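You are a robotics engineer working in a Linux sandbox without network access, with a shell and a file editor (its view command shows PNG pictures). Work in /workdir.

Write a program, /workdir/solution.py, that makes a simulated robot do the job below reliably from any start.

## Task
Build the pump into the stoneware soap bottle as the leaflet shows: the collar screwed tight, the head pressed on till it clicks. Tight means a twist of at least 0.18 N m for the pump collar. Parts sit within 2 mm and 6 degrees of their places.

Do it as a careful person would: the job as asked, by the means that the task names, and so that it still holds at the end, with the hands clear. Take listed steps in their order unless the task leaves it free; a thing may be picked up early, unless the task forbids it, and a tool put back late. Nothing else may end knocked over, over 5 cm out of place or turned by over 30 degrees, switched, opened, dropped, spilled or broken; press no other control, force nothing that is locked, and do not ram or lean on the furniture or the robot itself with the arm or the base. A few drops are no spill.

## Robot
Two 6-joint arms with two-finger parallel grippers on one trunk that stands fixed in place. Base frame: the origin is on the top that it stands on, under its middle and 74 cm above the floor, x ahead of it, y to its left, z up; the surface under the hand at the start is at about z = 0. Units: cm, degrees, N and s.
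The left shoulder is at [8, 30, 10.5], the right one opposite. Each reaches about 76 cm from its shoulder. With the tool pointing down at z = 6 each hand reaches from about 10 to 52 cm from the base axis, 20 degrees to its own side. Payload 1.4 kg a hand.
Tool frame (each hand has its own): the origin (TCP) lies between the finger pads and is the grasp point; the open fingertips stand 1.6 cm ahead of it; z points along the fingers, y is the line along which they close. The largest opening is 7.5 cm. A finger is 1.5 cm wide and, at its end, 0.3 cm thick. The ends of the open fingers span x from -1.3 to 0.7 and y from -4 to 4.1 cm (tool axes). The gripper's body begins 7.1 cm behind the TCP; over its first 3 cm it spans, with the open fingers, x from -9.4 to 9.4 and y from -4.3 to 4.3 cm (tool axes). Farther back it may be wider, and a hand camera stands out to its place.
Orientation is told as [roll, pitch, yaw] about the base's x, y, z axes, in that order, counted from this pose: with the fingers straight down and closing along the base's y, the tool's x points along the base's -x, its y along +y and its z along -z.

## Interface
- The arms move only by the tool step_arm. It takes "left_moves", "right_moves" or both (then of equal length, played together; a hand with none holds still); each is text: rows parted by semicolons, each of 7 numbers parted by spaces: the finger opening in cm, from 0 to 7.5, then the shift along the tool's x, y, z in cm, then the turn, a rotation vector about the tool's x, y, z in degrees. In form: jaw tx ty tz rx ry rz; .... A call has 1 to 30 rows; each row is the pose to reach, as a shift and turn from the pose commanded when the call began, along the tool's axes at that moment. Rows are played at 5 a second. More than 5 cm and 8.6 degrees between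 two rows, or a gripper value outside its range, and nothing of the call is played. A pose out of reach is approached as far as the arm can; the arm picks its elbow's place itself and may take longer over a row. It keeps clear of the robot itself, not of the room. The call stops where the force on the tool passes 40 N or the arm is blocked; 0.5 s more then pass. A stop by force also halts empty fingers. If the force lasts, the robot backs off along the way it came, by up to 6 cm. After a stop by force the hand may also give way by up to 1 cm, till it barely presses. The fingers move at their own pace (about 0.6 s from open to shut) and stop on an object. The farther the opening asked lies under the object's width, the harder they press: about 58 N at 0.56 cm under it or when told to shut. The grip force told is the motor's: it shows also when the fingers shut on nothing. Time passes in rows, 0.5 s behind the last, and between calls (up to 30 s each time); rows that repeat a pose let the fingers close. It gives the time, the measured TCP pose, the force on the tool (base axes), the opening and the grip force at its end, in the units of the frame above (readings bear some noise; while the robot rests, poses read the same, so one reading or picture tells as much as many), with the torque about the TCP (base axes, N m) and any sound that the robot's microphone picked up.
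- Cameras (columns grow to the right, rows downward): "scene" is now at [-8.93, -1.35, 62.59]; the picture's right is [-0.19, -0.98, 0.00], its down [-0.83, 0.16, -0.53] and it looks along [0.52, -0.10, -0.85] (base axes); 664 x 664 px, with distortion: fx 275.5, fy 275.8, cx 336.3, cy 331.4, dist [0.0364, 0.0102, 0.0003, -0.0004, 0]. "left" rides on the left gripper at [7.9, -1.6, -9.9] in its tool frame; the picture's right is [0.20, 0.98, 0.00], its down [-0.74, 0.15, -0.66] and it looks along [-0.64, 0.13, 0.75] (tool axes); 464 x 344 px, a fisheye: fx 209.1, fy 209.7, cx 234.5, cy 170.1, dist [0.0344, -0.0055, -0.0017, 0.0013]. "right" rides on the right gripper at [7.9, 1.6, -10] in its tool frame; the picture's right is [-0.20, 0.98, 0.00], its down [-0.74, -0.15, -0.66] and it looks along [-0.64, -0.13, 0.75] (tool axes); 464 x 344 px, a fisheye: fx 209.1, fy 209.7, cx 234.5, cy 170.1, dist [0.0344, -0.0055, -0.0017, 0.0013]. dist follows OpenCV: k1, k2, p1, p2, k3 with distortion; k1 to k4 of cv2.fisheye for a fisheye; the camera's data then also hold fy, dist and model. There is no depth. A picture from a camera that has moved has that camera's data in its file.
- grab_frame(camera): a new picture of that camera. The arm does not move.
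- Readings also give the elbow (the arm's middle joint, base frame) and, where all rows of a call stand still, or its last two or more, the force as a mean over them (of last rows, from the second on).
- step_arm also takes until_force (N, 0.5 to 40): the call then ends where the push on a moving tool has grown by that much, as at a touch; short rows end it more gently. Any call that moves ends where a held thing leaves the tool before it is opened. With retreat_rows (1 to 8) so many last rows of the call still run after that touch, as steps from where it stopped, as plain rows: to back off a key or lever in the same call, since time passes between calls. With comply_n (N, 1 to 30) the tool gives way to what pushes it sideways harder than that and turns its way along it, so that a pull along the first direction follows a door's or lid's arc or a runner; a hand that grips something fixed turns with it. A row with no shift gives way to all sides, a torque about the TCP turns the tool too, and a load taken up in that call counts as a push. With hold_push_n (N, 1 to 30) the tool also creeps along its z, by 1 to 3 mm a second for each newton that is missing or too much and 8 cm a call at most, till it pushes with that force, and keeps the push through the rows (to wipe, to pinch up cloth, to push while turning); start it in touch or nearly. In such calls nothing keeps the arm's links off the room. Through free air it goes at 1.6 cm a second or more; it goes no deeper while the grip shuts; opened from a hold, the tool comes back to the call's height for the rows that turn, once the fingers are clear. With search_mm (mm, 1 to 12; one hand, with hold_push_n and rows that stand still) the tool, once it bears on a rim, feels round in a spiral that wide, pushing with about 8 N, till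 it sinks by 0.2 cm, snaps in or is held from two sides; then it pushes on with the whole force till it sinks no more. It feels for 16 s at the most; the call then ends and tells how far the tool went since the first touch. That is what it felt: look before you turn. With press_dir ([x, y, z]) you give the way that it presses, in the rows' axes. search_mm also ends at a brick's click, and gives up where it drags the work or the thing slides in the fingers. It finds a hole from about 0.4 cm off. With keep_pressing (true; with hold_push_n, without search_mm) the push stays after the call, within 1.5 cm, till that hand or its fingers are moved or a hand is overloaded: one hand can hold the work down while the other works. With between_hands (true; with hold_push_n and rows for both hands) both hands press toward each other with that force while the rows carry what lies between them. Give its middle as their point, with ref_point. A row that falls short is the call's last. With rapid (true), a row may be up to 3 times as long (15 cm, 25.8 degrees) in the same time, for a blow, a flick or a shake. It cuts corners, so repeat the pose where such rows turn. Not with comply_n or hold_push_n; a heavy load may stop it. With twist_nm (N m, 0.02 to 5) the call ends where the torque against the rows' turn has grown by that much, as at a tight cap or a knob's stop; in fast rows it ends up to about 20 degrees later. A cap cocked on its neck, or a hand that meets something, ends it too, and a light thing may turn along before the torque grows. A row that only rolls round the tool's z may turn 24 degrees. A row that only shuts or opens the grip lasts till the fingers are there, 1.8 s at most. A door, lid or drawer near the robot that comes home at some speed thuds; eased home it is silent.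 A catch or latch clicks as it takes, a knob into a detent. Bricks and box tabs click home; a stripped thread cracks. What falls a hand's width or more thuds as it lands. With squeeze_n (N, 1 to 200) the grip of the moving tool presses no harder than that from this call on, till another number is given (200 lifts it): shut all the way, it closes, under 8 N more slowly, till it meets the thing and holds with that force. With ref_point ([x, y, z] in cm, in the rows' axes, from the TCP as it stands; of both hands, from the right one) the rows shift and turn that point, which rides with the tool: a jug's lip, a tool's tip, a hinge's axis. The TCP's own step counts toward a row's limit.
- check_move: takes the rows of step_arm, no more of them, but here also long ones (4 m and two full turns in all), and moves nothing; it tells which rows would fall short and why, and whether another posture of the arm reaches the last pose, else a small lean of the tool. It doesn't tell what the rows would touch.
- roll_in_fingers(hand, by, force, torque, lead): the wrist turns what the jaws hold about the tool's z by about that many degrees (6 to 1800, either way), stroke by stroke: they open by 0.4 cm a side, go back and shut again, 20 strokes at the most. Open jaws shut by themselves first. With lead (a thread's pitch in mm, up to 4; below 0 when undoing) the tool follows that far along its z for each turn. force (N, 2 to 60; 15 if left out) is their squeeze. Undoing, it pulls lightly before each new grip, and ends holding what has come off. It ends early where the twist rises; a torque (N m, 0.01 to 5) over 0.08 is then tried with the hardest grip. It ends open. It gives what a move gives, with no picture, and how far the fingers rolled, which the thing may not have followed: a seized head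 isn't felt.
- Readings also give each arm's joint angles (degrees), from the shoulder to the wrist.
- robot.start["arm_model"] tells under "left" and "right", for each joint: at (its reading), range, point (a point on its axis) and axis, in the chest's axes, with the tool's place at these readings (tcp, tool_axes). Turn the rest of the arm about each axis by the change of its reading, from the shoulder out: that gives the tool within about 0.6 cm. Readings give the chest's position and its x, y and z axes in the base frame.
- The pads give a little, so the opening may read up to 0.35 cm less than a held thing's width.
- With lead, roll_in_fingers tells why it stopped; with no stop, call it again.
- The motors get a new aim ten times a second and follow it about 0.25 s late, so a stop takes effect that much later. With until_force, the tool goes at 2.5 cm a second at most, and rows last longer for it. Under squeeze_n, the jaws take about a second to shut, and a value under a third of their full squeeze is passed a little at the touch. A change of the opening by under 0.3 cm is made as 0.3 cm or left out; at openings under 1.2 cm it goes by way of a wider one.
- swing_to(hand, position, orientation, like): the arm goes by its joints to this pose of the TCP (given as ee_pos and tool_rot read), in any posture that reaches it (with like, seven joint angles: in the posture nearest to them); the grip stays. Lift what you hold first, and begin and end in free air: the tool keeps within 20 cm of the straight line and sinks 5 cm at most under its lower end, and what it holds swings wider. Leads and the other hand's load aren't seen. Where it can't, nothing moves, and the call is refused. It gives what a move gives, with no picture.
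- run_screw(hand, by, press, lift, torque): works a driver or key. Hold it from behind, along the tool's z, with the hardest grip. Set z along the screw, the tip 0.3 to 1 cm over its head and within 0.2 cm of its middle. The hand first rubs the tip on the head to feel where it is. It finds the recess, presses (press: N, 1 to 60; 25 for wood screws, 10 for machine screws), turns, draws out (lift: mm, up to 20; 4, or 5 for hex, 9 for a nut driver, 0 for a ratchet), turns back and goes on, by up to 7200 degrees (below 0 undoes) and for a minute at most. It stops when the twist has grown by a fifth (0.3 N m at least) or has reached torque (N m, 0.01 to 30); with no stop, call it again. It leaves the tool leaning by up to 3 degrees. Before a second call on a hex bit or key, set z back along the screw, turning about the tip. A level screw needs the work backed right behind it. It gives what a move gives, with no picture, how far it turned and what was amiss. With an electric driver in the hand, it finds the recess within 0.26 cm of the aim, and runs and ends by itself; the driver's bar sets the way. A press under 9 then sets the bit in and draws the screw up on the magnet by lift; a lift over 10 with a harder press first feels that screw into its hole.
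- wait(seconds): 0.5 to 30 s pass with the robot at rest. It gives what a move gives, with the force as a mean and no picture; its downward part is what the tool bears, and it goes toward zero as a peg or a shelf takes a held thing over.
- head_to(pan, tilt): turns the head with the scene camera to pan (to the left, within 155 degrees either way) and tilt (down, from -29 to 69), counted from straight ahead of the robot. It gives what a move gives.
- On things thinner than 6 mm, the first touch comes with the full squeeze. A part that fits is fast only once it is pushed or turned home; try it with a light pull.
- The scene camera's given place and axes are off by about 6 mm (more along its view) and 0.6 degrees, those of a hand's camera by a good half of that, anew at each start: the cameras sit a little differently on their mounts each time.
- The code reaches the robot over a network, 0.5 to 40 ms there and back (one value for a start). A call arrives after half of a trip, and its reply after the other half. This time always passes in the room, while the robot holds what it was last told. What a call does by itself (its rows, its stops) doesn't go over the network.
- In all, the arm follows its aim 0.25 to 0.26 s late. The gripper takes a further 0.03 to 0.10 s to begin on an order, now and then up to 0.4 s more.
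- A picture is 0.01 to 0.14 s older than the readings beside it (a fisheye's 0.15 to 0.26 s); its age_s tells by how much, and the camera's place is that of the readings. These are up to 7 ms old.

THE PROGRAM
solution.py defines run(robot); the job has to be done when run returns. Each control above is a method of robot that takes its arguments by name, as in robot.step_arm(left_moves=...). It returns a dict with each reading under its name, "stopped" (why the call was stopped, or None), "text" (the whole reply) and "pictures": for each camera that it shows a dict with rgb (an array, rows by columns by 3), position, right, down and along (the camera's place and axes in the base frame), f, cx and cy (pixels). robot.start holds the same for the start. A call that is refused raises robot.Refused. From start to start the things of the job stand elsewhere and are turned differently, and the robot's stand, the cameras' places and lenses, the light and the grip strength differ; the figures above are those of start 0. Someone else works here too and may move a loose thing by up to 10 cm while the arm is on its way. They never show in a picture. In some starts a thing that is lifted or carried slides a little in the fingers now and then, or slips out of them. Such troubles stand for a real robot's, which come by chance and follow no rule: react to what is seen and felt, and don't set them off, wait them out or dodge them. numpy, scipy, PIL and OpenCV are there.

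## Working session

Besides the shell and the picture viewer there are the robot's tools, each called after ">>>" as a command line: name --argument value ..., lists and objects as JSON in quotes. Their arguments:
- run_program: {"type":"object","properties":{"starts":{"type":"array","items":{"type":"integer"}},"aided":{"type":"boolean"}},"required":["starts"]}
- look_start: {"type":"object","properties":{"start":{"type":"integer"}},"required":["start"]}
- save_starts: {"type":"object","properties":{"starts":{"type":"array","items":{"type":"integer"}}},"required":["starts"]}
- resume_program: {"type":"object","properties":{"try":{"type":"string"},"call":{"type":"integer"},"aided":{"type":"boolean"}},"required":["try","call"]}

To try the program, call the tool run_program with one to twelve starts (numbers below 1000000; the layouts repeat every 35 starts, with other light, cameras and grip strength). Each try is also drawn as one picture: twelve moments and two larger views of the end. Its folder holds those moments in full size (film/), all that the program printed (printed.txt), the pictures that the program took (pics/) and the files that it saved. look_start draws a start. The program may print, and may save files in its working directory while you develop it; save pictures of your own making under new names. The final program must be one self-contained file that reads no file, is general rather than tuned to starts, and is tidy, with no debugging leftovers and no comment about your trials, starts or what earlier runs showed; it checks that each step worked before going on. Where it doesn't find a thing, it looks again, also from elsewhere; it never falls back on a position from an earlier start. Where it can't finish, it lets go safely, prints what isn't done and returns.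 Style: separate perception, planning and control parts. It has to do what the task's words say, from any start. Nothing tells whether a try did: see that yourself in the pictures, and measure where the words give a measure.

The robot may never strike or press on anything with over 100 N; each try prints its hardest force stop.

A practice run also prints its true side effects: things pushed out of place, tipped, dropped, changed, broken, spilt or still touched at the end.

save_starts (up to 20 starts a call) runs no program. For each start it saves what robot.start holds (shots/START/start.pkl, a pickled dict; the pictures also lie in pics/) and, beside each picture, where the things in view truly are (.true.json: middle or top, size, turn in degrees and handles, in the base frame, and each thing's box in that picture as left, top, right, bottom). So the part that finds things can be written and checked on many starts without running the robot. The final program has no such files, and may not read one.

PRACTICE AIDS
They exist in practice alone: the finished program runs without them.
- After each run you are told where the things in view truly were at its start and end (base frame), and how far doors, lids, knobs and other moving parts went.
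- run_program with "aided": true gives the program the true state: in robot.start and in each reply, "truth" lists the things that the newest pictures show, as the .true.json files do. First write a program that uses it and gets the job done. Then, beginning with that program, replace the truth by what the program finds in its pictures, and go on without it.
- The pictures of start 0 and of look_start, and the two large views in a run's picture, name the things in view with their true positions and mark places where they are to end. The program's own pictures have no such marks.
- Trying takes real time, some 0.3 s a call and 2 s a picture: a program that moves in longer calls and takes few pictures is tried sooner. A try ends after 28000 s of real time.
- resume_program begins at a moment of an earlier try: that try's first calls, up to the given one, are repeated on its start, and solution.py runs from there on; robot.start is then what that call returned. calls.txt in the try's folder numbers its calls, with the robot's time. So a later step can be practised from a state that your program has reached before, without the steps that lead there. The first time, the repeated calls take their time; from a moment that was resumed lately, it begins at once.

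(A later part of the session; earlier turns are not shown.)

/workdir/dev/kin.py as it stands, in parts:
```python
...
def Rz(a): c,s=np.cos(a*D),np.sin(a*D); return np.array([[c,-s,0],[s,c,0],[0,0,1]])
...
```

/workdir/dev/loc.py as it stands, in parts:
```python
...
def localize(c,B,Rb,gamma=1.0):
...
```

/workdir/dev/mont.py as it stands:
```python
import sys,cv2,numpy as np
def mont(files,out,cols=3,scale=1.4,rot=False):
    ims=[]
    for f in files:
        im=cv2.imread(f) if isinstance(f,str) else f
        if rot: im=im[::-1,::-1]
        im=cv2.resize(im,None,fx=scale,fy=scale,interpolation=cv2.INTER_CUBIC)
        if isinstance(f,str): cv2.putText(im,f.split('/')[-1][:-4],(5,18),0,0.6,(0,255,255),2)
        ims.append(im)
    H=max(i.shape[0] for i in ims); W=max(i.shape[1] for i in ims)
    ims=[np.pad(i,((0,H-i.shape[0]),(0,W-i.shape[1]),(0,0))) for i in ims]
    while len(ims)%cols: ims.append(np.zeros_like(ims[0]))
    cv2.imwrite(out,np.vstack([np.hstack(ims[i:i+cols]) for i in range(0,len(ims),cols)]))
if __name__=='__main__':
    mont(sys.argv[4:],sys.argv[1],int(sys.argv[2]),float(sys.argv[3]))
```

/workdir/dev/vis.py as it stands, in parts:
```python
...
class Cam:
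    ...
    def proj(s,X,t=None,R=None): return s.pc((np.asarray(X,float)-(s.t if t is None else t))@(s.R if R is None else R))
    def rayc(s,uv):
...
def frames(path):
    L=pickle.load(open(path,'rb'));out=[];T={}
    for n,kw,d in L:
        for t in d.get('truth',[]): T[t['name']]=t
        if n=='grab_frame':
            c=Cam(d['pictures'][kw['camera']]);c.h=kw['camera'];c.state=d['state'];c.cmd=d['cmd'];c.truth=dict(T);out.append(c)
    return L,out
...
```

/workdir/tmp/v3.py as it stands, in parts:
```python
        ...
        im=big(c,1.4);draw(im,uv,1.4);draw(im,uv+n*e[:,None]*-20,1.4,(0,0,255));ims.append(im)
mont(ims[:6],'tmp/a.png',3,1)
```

>>> run_program --starts '[31,25]' --aided true

```text
start 31: the program ran to its end; ended at 187 s after 99 calls; force stops 0; side effects: none; picture: runs/009_start31/film.png
truly, at the start (base frame, cm): stoneware bottle middle [40.4, -8.0, 6.4], turned -15.0 degrees; neck gasket middle [27.5, 4.5, 2.3], turned -90.0 degrees; pump barrel middle [26.3, 17.8, 1.5], turned -118.0 degrees; valve ball middle [27.0, -11.0, 2.9], turned -90.0 degrees; pump spring middle [42.5, 18.2, 1.1], turned 114.0 degrees; pump piston middle [33.6, -10.0, 3.0], turned 128.0 degrees; pump collar middle [20.4, -8.0, 2.7], turned 120.0 degrees; pump head middle [13.7, -18.8, 1.1], turned 31.0 degrees; blue work board middle [33.0, -3.0, 2.4], turned -90.0 degrees; salts carton middle [54.5, 55.5, 1.0], turned -175.0 degrees; soap pump leaflet middle [62.4, -1.2, 13.3], turned -89.0 degrees; lavender soap middle [54.0, 63.5, 1.1], turned 175.0 degrees; nail brush middle [66.0, 55.5, 1.1], turned 170.0 degrees; gift box leaflet middle [35.1, 70.0, 13.3], turned 90.0 degrees; upper deck middle [18.5, 65.0, 1.0], turned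 -90.0 degrees; boat funnel middle [9.5, 58.5, 2.2], turned -90.0 degrees
truly, at the end (base frame, cm): stoneware bottle middle [40.4, -8.0, 6.4], turned -15.0 degrees; neck gasket middle [27.5, 4.5, 2.3], turned -90.0 degrees; pump barrel middle [26.3, 17.8, 1.5], turned -118.0 degrees; valve ball middle [27.0, -11.0, 2.9], turned -90.0 degrees; pump spring middle [42.5, 18.2, 1.1], turned 114.0 degrees; pump piston middle [33.6, -10.0, 3.0], turned 128.0 degrees; pump collar middle [20.4, -8.0, 2.7], turned 120.0 degrees; pump head middle [13.7, -18.8, 1.1], turned 31.0 degrees; blue work board middle [33.0, -3.0, 2.4], turned -90.0 degrees; boat funnel middle [9.5, 58.5, 2.2], turned -90.0 degrees; upper deck middle [18.5, 65.0, 1.0], turned -90.0 degrees; salts carton middle [54.5, 55.5, 1.0], turned -175.0 degrees; gift box leaflet middle [35.1, 70.0, 13.3], turned 90.0 degrees; boat funnel middle [9.5, 64.0, 2.2], turned -90.0 degrees; lavender soap middle [54.0, 63.5, 1.1], turned 175.0 degrees
neck gasket 12 3
neck gasket 22 0
neck gasket 45 0
neck gasket 80 6
pump spring 22 10
pump spring 45 3
pump spring 80 10
valve ball 12 1
valve ball 22 0
valve ball 45 0
valve ball 80 5
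pump piston 12 2
pump piston 22 0
pump piston 45 1
pump piston 80 4
pump collar 12 0
pump collar 22 0
pump collar 45 0
pump collar 80 5
pump head 22 1
STOP None ["right hand out of reach, approached as far as the arm can: row 16 (row 16: the arm would meet the robot's body; short by 0.5 cm and 4.0 degrees)"]
STOP None ["right hand out of reach, approached as far as the arm can: row 1 (row 1: the arm would meet the robot's body; short by 1.3 cm and 2.0 degrees)"]
pump head 45 3
pump head 80 10
neck 0 0
neck 10 0
neck 33 0
neck 68 0
bottle 12 0
bottle 22 0
bottle 45 1
bottle 80 0

start 25: the program ran to its end; ended at 194 s after 103 calls; force stops 0; side effects: none; picture: runs/009_start25/film.png
truly, at the start (base frame, cm): stoneware bottle middle [34.6, 4.0, 6.4], turned -89.0 degrees; neck gasket middle [28.0, 11.5, 2.3], turned -89.0 degrees; pump barrel middle [26.5, 2.8, 2.2], turned -91.0 degrees; valve ball middle [27.7, -4.0, 2.9], turned -89.0 degrees; pump spring middle [43.6, -0.1, 2.3], turned -73.0 degrees; pump piston middle [38.8, 12.5, 3.0], turned -150.0 degrees; pump collar middle [46.7, 7.6, 2.7], turned -85.0 degrees; pump head middle [35.5, -17.2, 1.1], turned 111.0 degrees; blue work board middle [33.6, 4.0, 2.4], turned -89.0 degrees; soap pump leaflet middle [63.5, 8.3, 13.3], turned -89.0 degrees; salts carton middle [54.5, 60.5, 1.0], turned -175.0 degrees; nail brush middle [66.0, 60.5, 1.1], turned 170.0 degrees; lavender soap middle [54.0, 68.5, 1.1], turned 175.0 degrees
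truly, at the end (base frame, cm): stoneware bottle middle [34.6, 3.9, 6.4], turned -93.0 degrees; neck gasket middle [28.0, 11.5, 2.3], turned -89.0 degrees; pump barrel middle [26.4, 2.8, 2.2], turned -92.0 degrees; valve ball middle [27.7, -4.0, 2.9], turned -89.0 degrees; pump spring middle [43.6, -0.1, 2.3], turned -73.0 degrees; pump piston middle [38.8, 12.5, 3.0], turned -150.0 degrees; pump collar middle [44.8, 5.2, 2.7], turned -88.0 degrees; pump head middle [35.5, -17.2, 1.1], turned 111.0 degrees; blue work board middle [33.6, 4.0, 2.4], turned -89.0 degrees; soap pump leaflet middle [63.5, 8.3, 13.3], turned -89.0 degrees; gift box leaflet middle [35.1, 75.0, 13.3], turned 90.0 degrees
neck gasket 12 9
neck gasket 22 3
neck gasket 45 7
neck gasket 80 10
pump piston 12 2
pump piston 22 6
pump piston 45 5
pump piston 80 5
pump collar 12 6
pump collar 45 4
pump collar 80 8
neck 0 0
neck 10 0
neck 33 0
neck 68 0
bottle 12 0
bottle 22 0
bottle 45 0
bottle 80 0
valve ball 12 10
valve ball 22 0
valve ball 45 0
valve ball 80 6
pump spring 12 7
pump spring 22 1
pump spring 45 0
pump spring 80 11
pump head 22 2
pump head 45 1
pump head 80 9
```

```bash
cd /workdir; cat >> dev/vis.py <<'EOF'
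def rect(c,tgt,half,px=400,up=(0,0,1.),pose=None,plane=None):
    t,R=pose if pose is not None else (c.t,c.R)
    d=np.array(tgt)-t;d/=np.linalg.norm(d)
    if plane is None:
        r=np.cross(d,up);r/=np.linalg.norm(r);u=np.cross(r,d)
    else: r,u=plane
    s=(np.arange(px)+.5)/px*2-1
    P=tgt+half*(s[None,:,None]*r-s[:,None,None]*u)
    uv=c.proj(P,t,R).astype(np.float32)
    return cv2.remap(np.ascontiguousarray(c.rgb[...,::-1]),uv[...,0],uv[...,1],cv2.INTER_CUBIC)
EOF
sed -i "s/c.truth=dict(T);out/c.truth=dict(T);c.tag=d.get('tag');out/" dev/vis.py
cat > tmp/v6.py <<'EOF'
import sys; sys.path.insert(0,'dev')
from loc import *
ims=[]
for st,B,yaw in[(31,[33,-3,0.],-90),(25,[33.6,4,0.],-89)]:
    L,F=frames(f'runs/009_start{st}/log.pkl')
    for c in F:
        if c.tag is None or c.tag[0]=='bottle': continue
        if st==25 and c.tag[0] not in('pump spring','pump head','neck gasket'): continue
        x=localize(c,np.array(B),Rz(yaw))
        im=rect(c,c.tag[2],3.2,320,pose=c.pose if x is not None else None); cv2.putText(im,'%d %s %d'%(st,c.tag[0],c.tag[1]),(3,14),0,.5,(0,255,255),1); ims.append(im)
mont(ims,'tmp/a.png',6,1)
EOF
python3 tmp/v6.py
```

```text
(no output)
```

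View /workdir/tmp/a.png

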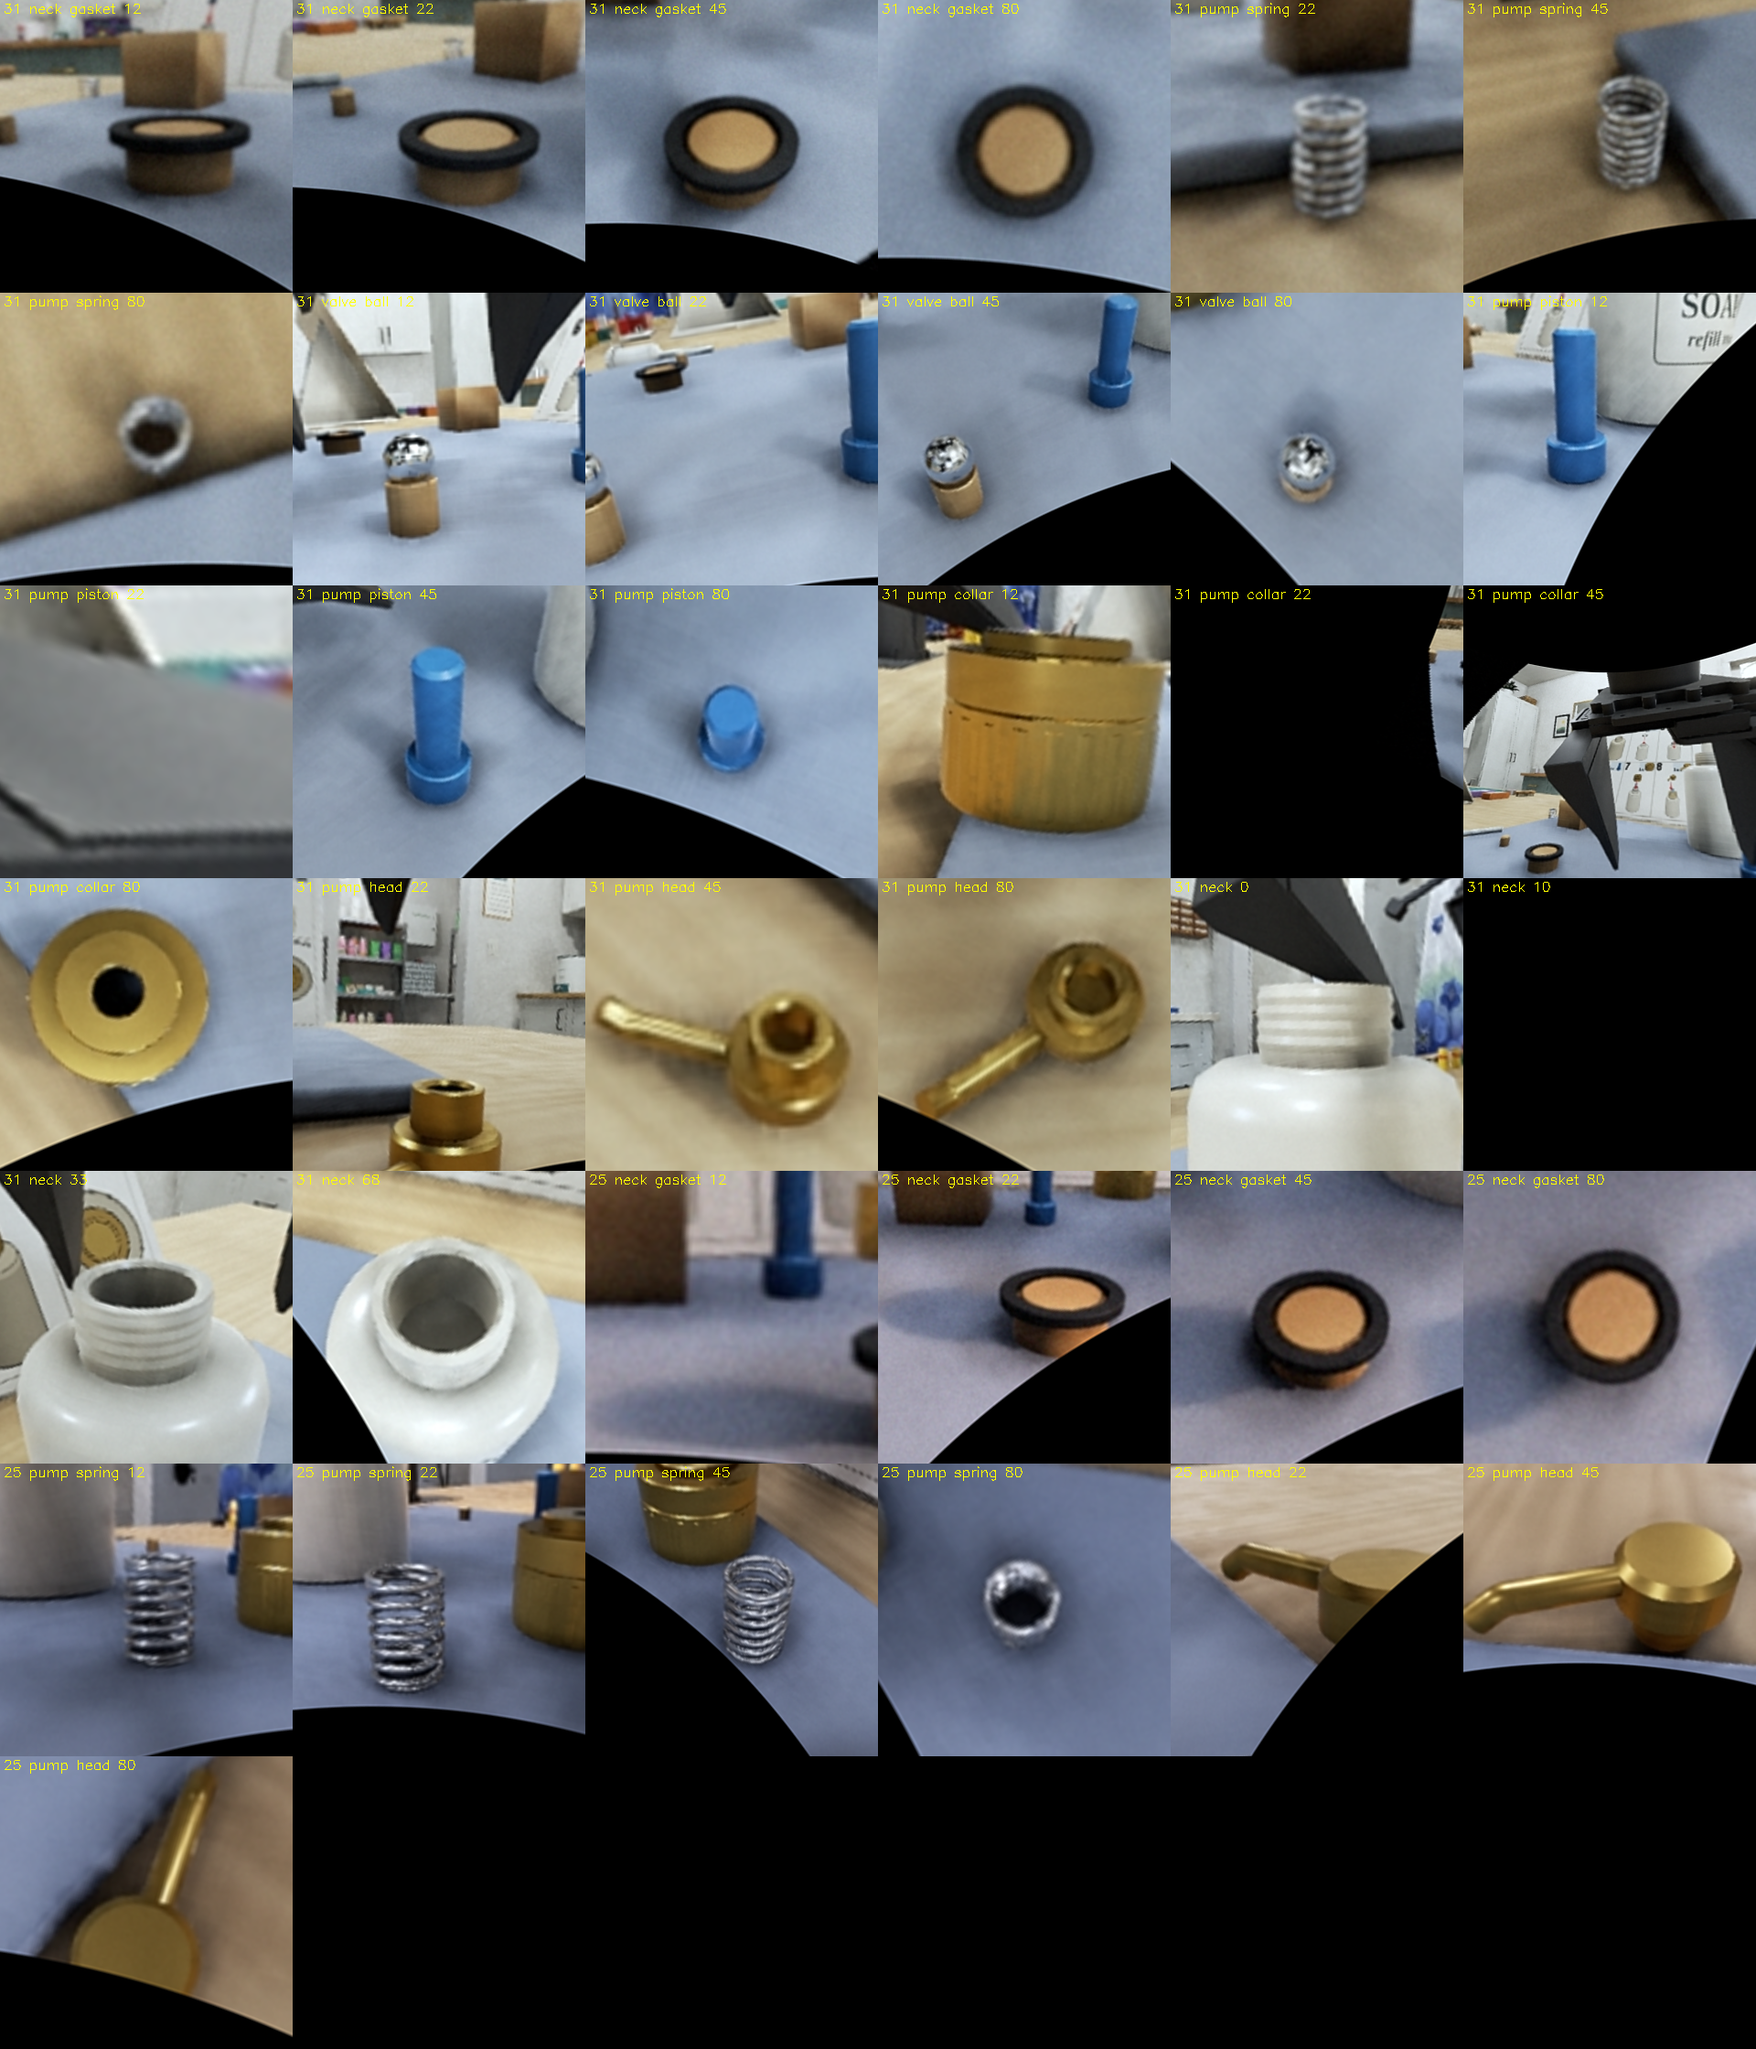

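```bash
mkdir -p /workdir/src; cd /workdir; cat > src/10_geometry.py <<'EOF'
import cv2
import numpy as np

# ======================================================================================
# GEOMETRY: rigid poses (4 x 4 matrices) and the kinematics of the arms
# ======================================================================================

RAD = np.pi / 180
UP = np.array([0.0, 0.0, 1.0])
SIDE = {"left": 1, "right": -1}
OTHER = {"left": "right", "right": "left"}


def unit(v):
    v = np.asarray(v, float)
    return v / (np.linalg.norm(v, axis=-1, keepdims=True) + 1e-12)


def rot(vector):
    """Rotation matrix of a rotation vector in degrees."""
    return cv2.Rodrigues(np.asarray(vector, float) * RAD)[0]


def rotvec(matrix):
    """Rotation vector, in degrees, of a rotation matrix."""
    m = matrix
    v = np.array([m[2, 1] - m[1, 2], m[0, 2] - m[2, 0], m[1, 0] - m[0, 1]]) / 2
    sine, cosine = np.linalg.norm(v), (np.trace(m[:3, :3]) - 1) / 2
    if sine < 1e-6 and cosine < 0:
        return cv2.Rodrigues(np.ascontiguousarray(m[:3, :3]))[0].ravel() / RAD
    return v * np.arctan2(sine, cosine) / max(sine, 1e-12) / RAD


def rot_x(angle):
    c, s = np.cos(angle * RAD), np.sin(angle * RAD)
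    return np.array([[1, 0, 0], [0, c, -s], [0, s, c]])


def rot_y(angle):
    c, s = np.cos(angle * RAD), np.sin(angle * RAD)
    return np.array([[c, 0, s], [0, 1, 0], [-s, 0, c]])


def rot_z(angle):
    c, s = np.cos(angle * RAD), np.sin(angle * RAD)
    return np.array([[c, -s, 0], [s, c, 0], [0, 0, 1]])


def angle_between(a, b):
    return np.arccos(np.clip(unit(a) @ unit(b), -1, 1)) / RAD


def rot_between(a, b):
    """The smallest rotation that takes direction a to direction b."""
    axis = np.cross(a, b)
    if np.linalg.norm(axis) < 1e-9:
        axis = np.cross(a, [0.6, 0.8, 0.0] if abs(unit(a)[2]) > 0.5 else UP)
    return rot(unit(axis) * angle_between(a, b))


def heading(v):
    return np.arctan2(v[1], v[0]) / RAD


def wrap(angle):
    return (angle + 180) % 360 - 180


def pose(position=(0, 0, 0), rotation=None):
    t = np.eye(4)
    t[:3, 3] = position
    if rotation is not None:
        t[:3, :3] = rotation
    return t


def inverse(t):
    return pose(-t[:3, :3].T @ t[:3, 3], t[:3, :3].T)


def apply(t, points):
    return np.asarray(points, float) @ t[:3, :3].T + t[:3, 3]


def shifted(t, shift):
    return pose(t[:3, 3] + shift, t[:3, :3])


def turned(t, rotation, about):
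    return pose(about + rotation @ (t[:3, 3] - about), rotation @ t[:3, :3])


def moved(t, twist):
    """t shifted by twist[:3] and turned about its own origin by twist[3:], in base axes."""
    return pose(t[:3, 3] + twist[:3], rot(twist[3:]) @ t[:3, :3])


def difference(a, b):
    """The twist that moves pose b to pose a."""
    return np.r_[a[:3, 3] - b[:3, 3], rotvec(a[:3, :3] @ b[:3, :3].T)]


def twists_about(axes, points, origin):
    """Twists at origin (as columns) of turns by one degree about these lines."""
    return np.hstack([np.cross(axes, origin - points) * RAD, axes]).T


JOINT_LOW = np.array([-148.0, -88, -88, -88, -88, -118])
JOINT_HIGH = np.array([148.0, 118, 85, 88, 88, 118])
TOOL_DOWN = np.diag([-1.0, 1.0, -1.0])
FLANGE_TO_TOOL = np.array([[0.0, 0, 1], [0, 1, 0], [-1, 0, 0]])
UPPER_ARM, FOREARM, WRIST = 26.4, np.array([24.5, 0, 6.0]), 7.4
WRIST_TO_TCP = np.array([4.4, 0, 16.63])


def shoulder(hand):
    return np.array([6.0, 30.0 * SIDE[hand], 10.5])


def chain(hand, q):
    """Points on the joints' axes, those axes, and the tool's pose."""
    r0 = rot_z(q[0])
    r1, r2, r3 = (r0 @ rot_y(a) for a in np.cumsum(q[1:4]))
    r4 = r3 @ rot_z(q[4])
    tool = r4 @ rot_x(q[5]) @ FLANGE_TO_TOOL
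    points = shoulder(hand) + np.cumsum(
        [np.zeros(3), r0[:, 0] * 2, r1[:, 2] * UPPER_ARM, r2 @ FOREARM, r3[:, 0] * WRIST, np.zeros(3)], axis=0)
    axes = np.array([UP, r0[:, 1], r0[:, 1], r0[:, 1], r3[:, 2], r4[:, 0]])
    return points, axes, pose(points[5] + tool @ WRIST_TO_TCP, tool)


def forward(hand, q):
    return chain(hand, q)[2]


def backward(hand, t):
    """Joint angles of a tool pose (elbow up), or None beyond the arm's length."""
    wrist = t[:3, 3] - t[:3, :3] @ WRIST_TO_TCP - shoulder(hand)
    yaw = heading(wrist)
    m = rot_z(-yaw) @ t[:3, :3] @ FLANGE_TO_TOOL.T
    pitch = np.arctan2(-m[2, 0], m[0, 0])
    out = np.hypot(wrist[0], wrist[1]) - 2 - WRIST * np.cos(pitch)
    up = wrist[2] + WRIST * np.sin(pitch)
    fore = np.hypot(FOREARM[0], FOREARM[2])
    cosine = (out ** 2 + up ** 2 - UPPER_ARM ** 2 - fore ** 2) / (2 * UPPER_ARM * fore)
    if abs(cosine) > 1:
        return None
    bend = np.arccos(cosine)
    lift = np.arctan2(out, up) - np.arctan2(fore * np.sin(bend), UPPER_ARM + fore * cosine)
    elbow = bend - np.arctan2(FOREARM[0], FOREARM[2])
    return np.array([yaw * RAD, lift, elbow, pitch - lift - elbow, np.arcsin(np.clip(m[1, 0], -1, 1)),
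                     np.arctan2(-m[1, 2], m[1, 1])]) / RAD


def joint_margin(q):
    return -99.0 if q is None else min((q - JOINT_LOW).min(), (JOINT_HIGH - q).min())


def tool_axes(azimuth, lean):
    """Tool pointing down with its back (-x) towards azimuth; a positive lean swings the
    fingers that way and the camera under the hand, a negative one the camera over it."""
    return rot_z(azimuth) @ rot_y(-lean) @ TOOL_DOWN
EOF
cat > tmp/m1.py <<'EOF'
import sys,pickle,glob
exec(open('src/10_geometry.py').read())
from scipy.spatial.transform import Rotation as Rot
np.set_printoptions(precision=4,suppress=True,linewidth=200)
M={h:[] for h in SIDE}
for f in glob.glob('runs/006*/log.pkl'):
    for n,kw,d in pickle.load(open(f,'rb')):
        if n=='grab_frame' and kw['camera'] in SIDE:
            h=kw['camera'];p=d['pictures'][h];s=d['state']
            T=pose(s[h+'_ee_pos'],Rot.from_euler('xyz',s[h+'_tool_rot'],degrees=True).as_matrix()@TOOL_DOWN)
            C=pose(p['position'],np.stack([p['right'],p['down'],p['along']],1))
            m=inverse(T)@C; M[h].append(np.r_[m[:3,3],rotvec(m)])
            q=backward(h,T); assert np.abs(forward(h,q)-T).max()<1e-6
for h in SIDE: print(h,np.median(M[h],0),np.std(M[h],0),1.48*np.median(abs(M[h]-np.median(M[h],0)),0))
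EOF
python3 tmp/m1.py
```

```text
left [  7.9128  -1.6414  -9.9967 -34.3642 -27.9638  74.6936] [0.0351 0.0348 0.0197 0.0678 0.0661 0.0436] [0.0331 0.0356 0.0158 0.0672 0.0572 0.035 ]
right [  7.8761   1.6313  -9.9239 -29.496  -36.243   96.8083] [0.0451 0.0479 0.0234 0.0801 0.0679 0.0406] [0.0521 0.059  0.0205 0.0798 0.069  0.0395]
```

```bash
cd /workdir; cat > tmp/v7.py <<'EOF'
import sys; sys.path.insert(0,'dev')
import loc,pickle
exec(open('src/10_geometry.py').read())
from scipy.spatial.transform import Rotation as Rot
np.set_printoptions(precision=2,suppress=True,linewidth=200)
MT={'left':pose([7.91,-1.64,-10.0],rot([-34.36,-27.96,74.69])),'right':pose([7.88,1.63,-9.92],rot([-29.50,-36.24,96.81]))}
out={}
for st,B,yaw in[(12,[28,-8,0.],-90),(25,[33.6,4,0.],-89),(31,[33,-3,0.],-90)]:
    L,F=loc.frames(f'runs/006_start{st}/log.pkl')
    rows=[]
    for c in F:
        if c.h=='scene': continue
        x=loc.localize(c,np.array(B),rot_z(yaw))
        if x is None: continue
        s=c.state;h=c.h
        T=pose(s[h+'_ee_pos'],Rot.from_euler('xyz',s[h+'_tool_rot'],degrees=True).as_matrix()@TOOL_DOWN)
        P,uv,n=c.edges; e=((c.proj(P,*c.pose)-uv)*n).sum(1); k=abs(e)<.8
        Pb=(P-B)@rot_z(yaw)
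        ray=c.rayc(uv[k]); tg=np.stack([-n[k,1],n[k,0]],1); pl=unit(np.cross(ray,c.rayc(uv[k]+tg*.5)))
        rows.append(dict(h=h,qe=backward(h,T),qp=backward(h,pose(c.t,c.R)@inverse(MT[h])),qc=backward(h,pose(*c.cmd[h])),T=pose(*c.pose),Pb=Pb[k],pl=pl,B=pose(B,rot_z(yaw))))
    out[st]=rows
pickle.dump(out,open('tmp/edges.pkl','wb'))
EOF
python3 tmp/v7.py
cat > tmp/v8.py <<'EOF'
import pickle
exec(open('src/10_geometry.py').read())
np.set_printoptions(precision=2,suppress=True,linewidth=200)
MT={'left':pose([7.91,-1.64,-10.0],rot([-34.36,-27.96,74.69])),'right':pose([7.88,1.63,-9.92],rot([-29.50,-36.24,96.81]))}
out=pickle.load(open('tmp/edges.pkl','rb'))
def grav(h,q):
    P,A,T=chain(h,q)
    ms=[(1.47,(P[1]+P[2])/2,1),(0.98,(P[2]+P[3])/2,2),(0.47,(P[3]+P[4])/2,3),(.4,P[4],4),(.7,apply(T,[-3.5,0,-9.]),5)]
    return np.array([sum(np.cross((c-P[j])/100,[0,0,-9.81*m])@A[j] for m,c,k in ms if k>=j) for j in range(6)])
def terms(r,use,src):
    q=r[src]; g=r['g']; M=[np.eye(6)];sg=[[1,1.5,1.5,3,3,2]]
    if 'g' in use: M.append(np.diag(g));sg.append([.3]*3+[1]*3)
    if 'b' in use: M.append(np.diag(np.tanh((q-r['qc'])/.2)));sg.append([.3]*6)
    if 'G' in use: M.append(np.diag(np.tanh(g/.1)*[0,0,0,1,1,1]));sg.append([.3]*6)
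    if 's' in use: M.append(np.diag(q/90));sg.append([1]*6)
    if 'c' in use: M+=[np.diag(np.sin(q*RAD)),np.diag(np.cos(q*RAD))];sg+=[[.5]*6]*2
    return np.hstack(M),np.ravel(sg)
def cam(r,x,M,src):
    h=r['h'];P,A,T=chain(h,r[src]+M@x[12:]); Bs=pose(shoulder(h)+x[:3],rot(x[3:6]))@pose(-shoulder(h))
    T=Bs@T;P=apply(Bs,P);A=A@Bs[:3,:3].T;R=T[:3,:3]
    C=T@pose(MT[h][:3,3]+x[6:9],rot(x[9:12])@MT[h][:3,:3]); Jq=twists_about(A,P,C[:3,3])
    J=np.zeros((6,len(x)));J[:3,:3]=np.eye(3);J[:,3:6]=twists_about(np.eye(3),P[:1],C[:3,3]);J[:3,6:9]=R;J[3:,9:12]=R;J[:,12:]=Jq@M
    return C,J,Jq
def meas(r,geo):
    # linearised edge residuals (px) about r['T'], and derivative by geometry
    Pb=r['Pb'];C=r['T'];X=apply(r['B'],Pb);d=X-C[:3,3];dist=np.linalg.norm(d,axis=1);n=r['pl']@C[:3,:3].T
    isu=abs(abs(Pb[:,0])-20)<.01; o=np.where(isu[:,None],[1,0,0],[0,1,0])*np.sign(Pb)@r['B'][:3,:3].T; top=Pb[:,2]>.5
    zz=np.where(top,1,-1)[:,None]*UP
    n*=np.sign((n*(o+zz)).sum(1))[:,None]
    k=209/dist; e=(n*d).sum(1)*k; J=np.hstack([-n,-np.cross(d,n)*RAD])*k[:,None]
    no=(n*o).sum(1);nz=(n*zz).sum(1)
    G=np.stack([(1-no-nz)*k*top,(1-no-nz)*k*~top,no*k*isu,no*k*~isu,nz*k*~top,top*1.,~top*1.],1)
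    return e,J,G
def fit(use,src,sq,geo_free=True,verbose=False):
    sets=[[r for r in rows if r['h']==h] for rows in out.values() for h in SIDE]
    for rs in sets:
        for r in rs:
            if 'g' not in r: r['g']=grav(r['h'],r['qe']); r['m']=meas(r,None)
            r['M'],sg=terms(r,use,src)
    sg=np.r_[[1]*6,[.3]*3,[.3]*3,sg];n=len(sg);N=n*6+7
    x=np.zeros(N);S=np.r_[np.tile(sg,6),[.3 if geo_free else 1e-4]*7]
    for it in range(5):
        H=np.diag(1/S**2);g=-x/S**2;cost=(x**2/S**2).sum();ld=0;E=[];chi=[]
        for i,rs in enumerate(sets):
            xi=x[i*n:i*n+n];idx=np.r_[i*n:i*n+n,N-7:N]
            for r in rs:
                C,J,Jq=cam(r,xi,r['M'],src); e,Je,G=r['m']; res=e+Je@difference(C,r['T'])+G@x[-7:]
                Q=Jq@Jq.T*sq**2+np.diag([.01]*3+[.02]*3)**2; V=Je@Q@Je.T+np.eye(len(e))*.3**2; W=np.linalg.inv(V)
                A=np.hstack([Je@J,G]); c=res@W@res; dl=-Q@Je.T@W@res; c6=dl@np.linalg.solve(Q,dl); w=1/(1+c6/20)
                H[np.ix_(idx,idx)]+=w*A.T@W@A;g[idx]-=w*A.T@W@res; cost+=c-c6+20*np.log(1+c6/20);ld+=np.linalg.slogdet(V)[1];E.append(dl);chi.append(c6)
        x+=np.linalg.solve(H,g)
    E=np.array(E)
    print(use,src,sq,'nll %.0f'%(cost+ld+np.linalg.slogdet(H*S*S[:,None])[1]),'chi %.1f'%np.median(chi),1.48*np.median(abs(E),0),'geo',x[-7:])
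    if verbose: print(x[:-7].reshape(6,-1))
fit('gbG','qe',.1,False)
for src in('qe','qp'): fit('gbG',src,.1)
for use in('','b','bG','gb','gbGs','gbGc'): fit(use,'qp',.1)
for sq in(.05,.07,.14): fit('gbG','qp',sq,verbose=sq==.07)
EOF
OMP_NUM_THREADS=1 python3 tmp/v8.py
```

```text
gbG qe 0.1 nll -40309 chi 2.6 [0.04 0.05 0.04 0.07 0.07 0.11] geo [ 0.  0.  0. -0. -0. -0. -0.]
gbG qe 0.1 nll -41754 chi 1.4 [0.03 0.03 0.03 0.06 0.06 0.09] geo [ 0.29  0.52  0.01  0.01 -0.27 -0.03  0.02]
gbG qp 0.1 nll -41753 chi 1.4 [0.03 0.03 0.03 0.06 0.06 0.1 ] geo [ 0.29  0.48  0.02  0.02 -0.3  -0.04  0.03]
 qp 0.1 nll -41307 chi 4.8 [0.06 0.07 0.04 0.13 0.11 0.25] geo [ 0.24  0.53  0.01  0.02 -0.29 -0.1  -0.01]
b qp 0.1 nll -41671 chi 2.3 [0.03 0.04 0.04 0.1  0.07 0.1 ] geo [ 0.25  0.48  0.01  0.01 -0.32 -0.07  0.  ]
bG qp 0.1 nll -41764 chi 1.7 [0.03 0.03 0.03 0.07 0.07 0.1 ] geo [ 0.27  0.47  0.01  0.01 -0.32 -0.07  0.02]
gb qp 0.1 nll -41718 chi 1.6 [0.02 0.03 0.03 0.07 0.06 0.1 ] geo [ 0.28  0.49  0.02  0.02 -0.3  -0.04  0.02]
gbGs qp 0.1 nll -41773 chi 1.4 [0.03 0.03 0.03 0.06 0.06 0.09] geo [ 0.29  0.49 -0.05 -0.03 -0.29 -0.04  0.03]
gbGc qp 0.1 nll -41747 chi 1.3 [0.03 0.03 0.03 0.06 0.06 0.09] geo [ 0.29  0.49 -0.04 -0.03 -0.29 -0.04  0.03]
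gbG qp 0.05 nll -32628 chi 2.5 [0.02 0.02 0.02 0.05 0.05 0.08] geo [ 0.29  0.52  0.03  0.02 -0.24 -0.03 -0.  ]
gbG qp 0.07 nll -37597 chi 1.9 [0.02 0.03 0.02 0.05 0.05 0.09] geo [ 0.29  0.51  0.03  0.02 -0.27 -0.03  0.01]
[[ 1.09 -0.42 -0.29 -0.4  -1.05 -0.21  0.31 -0.3  -0.   -0.28  0.13  0.03 -0.21  0.81  0.27  2.67  3.08 -1.15  0.    0.02 -0.03  0.49  0.54  0.48  0.16  0.05  0.01  0.02  0.14  0.1   0.    0.
   0.    0.13  0.05  0.44]
 [-0.32  0.31 -0.15  0.2  -0.69  0.35  0.01  0.09  0.1  -0.17 -0.21 -0.08  0.35 -0.3   0.13 -0.92 -2.19 -2.91  0.    0.07  0.04  0.24  0.4   0.37  0.13  0.06  0.02  0.05  0.06  0.09  0.    0.
   0.    0.08  0.12  0.32]
 [-0.8   0.04 -0.1   0.18 -0.85  0.55 -0.19  0.03 -0.34 -0.13 -0.12 -0.01  0.55  0.19  1.53 -2.19 -2.67 -0.49  0.    0.03 -0.18  0.26  0.19  0.08  0.2   0.04  0.03  0.05  0.08  0.13  0.    0.
   0.    0.1   0.1   0.08]
 [ 0.36 -0.07 -0.25 -0.04 -1.09  0.44 -0.04 -0.18 -0.14  0.34 -0.04  0.05  0.44  0.37 -0.09  0.22 -1.63  0.3   0.    0.03  0.05  0.17  0.04  0.17  0.21  0.05  0.02  0.03  0.11  0.1   0.    0.
   0.    0.13  0.14  0.14]
 [ 0.35  0.01 -0.43 -0.03 -0.84  0.1   0.26  0.15 -0.24 -0.15 -0.12 -0.04  0.1   0.12 -0.65  1.17 -0.63 -0.19  0.    0.04  0.12  0.11  0.24 -0.03  0.18  0.04  0.01  0.03  0.07  0.11  0.    0.
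   0.    0.12  0.13 -0.03]
 [ 0.56  0.16 -0.29 -0.14 -0.79  0.21  0.12 -0.13 -0.2  -0.02 -0.06 -0.01  0.21  0.07  0.62  1.58 -0.8  -2.06  0.    0.03 -0.11  0.22 -0.13  0.04  0.18  0.04  0.01  0.03  0.12  0.1   0.    0.
   0.    0.18  0.17  0.04]]
gbG qp 0.14 nll -44478 chi 1.1 [0.03 0.03 0.03 0.07 0.06 0.1 ] geo [ 0.29  0.46  0.    0.01 -0.34 -0.04  0.05]
```

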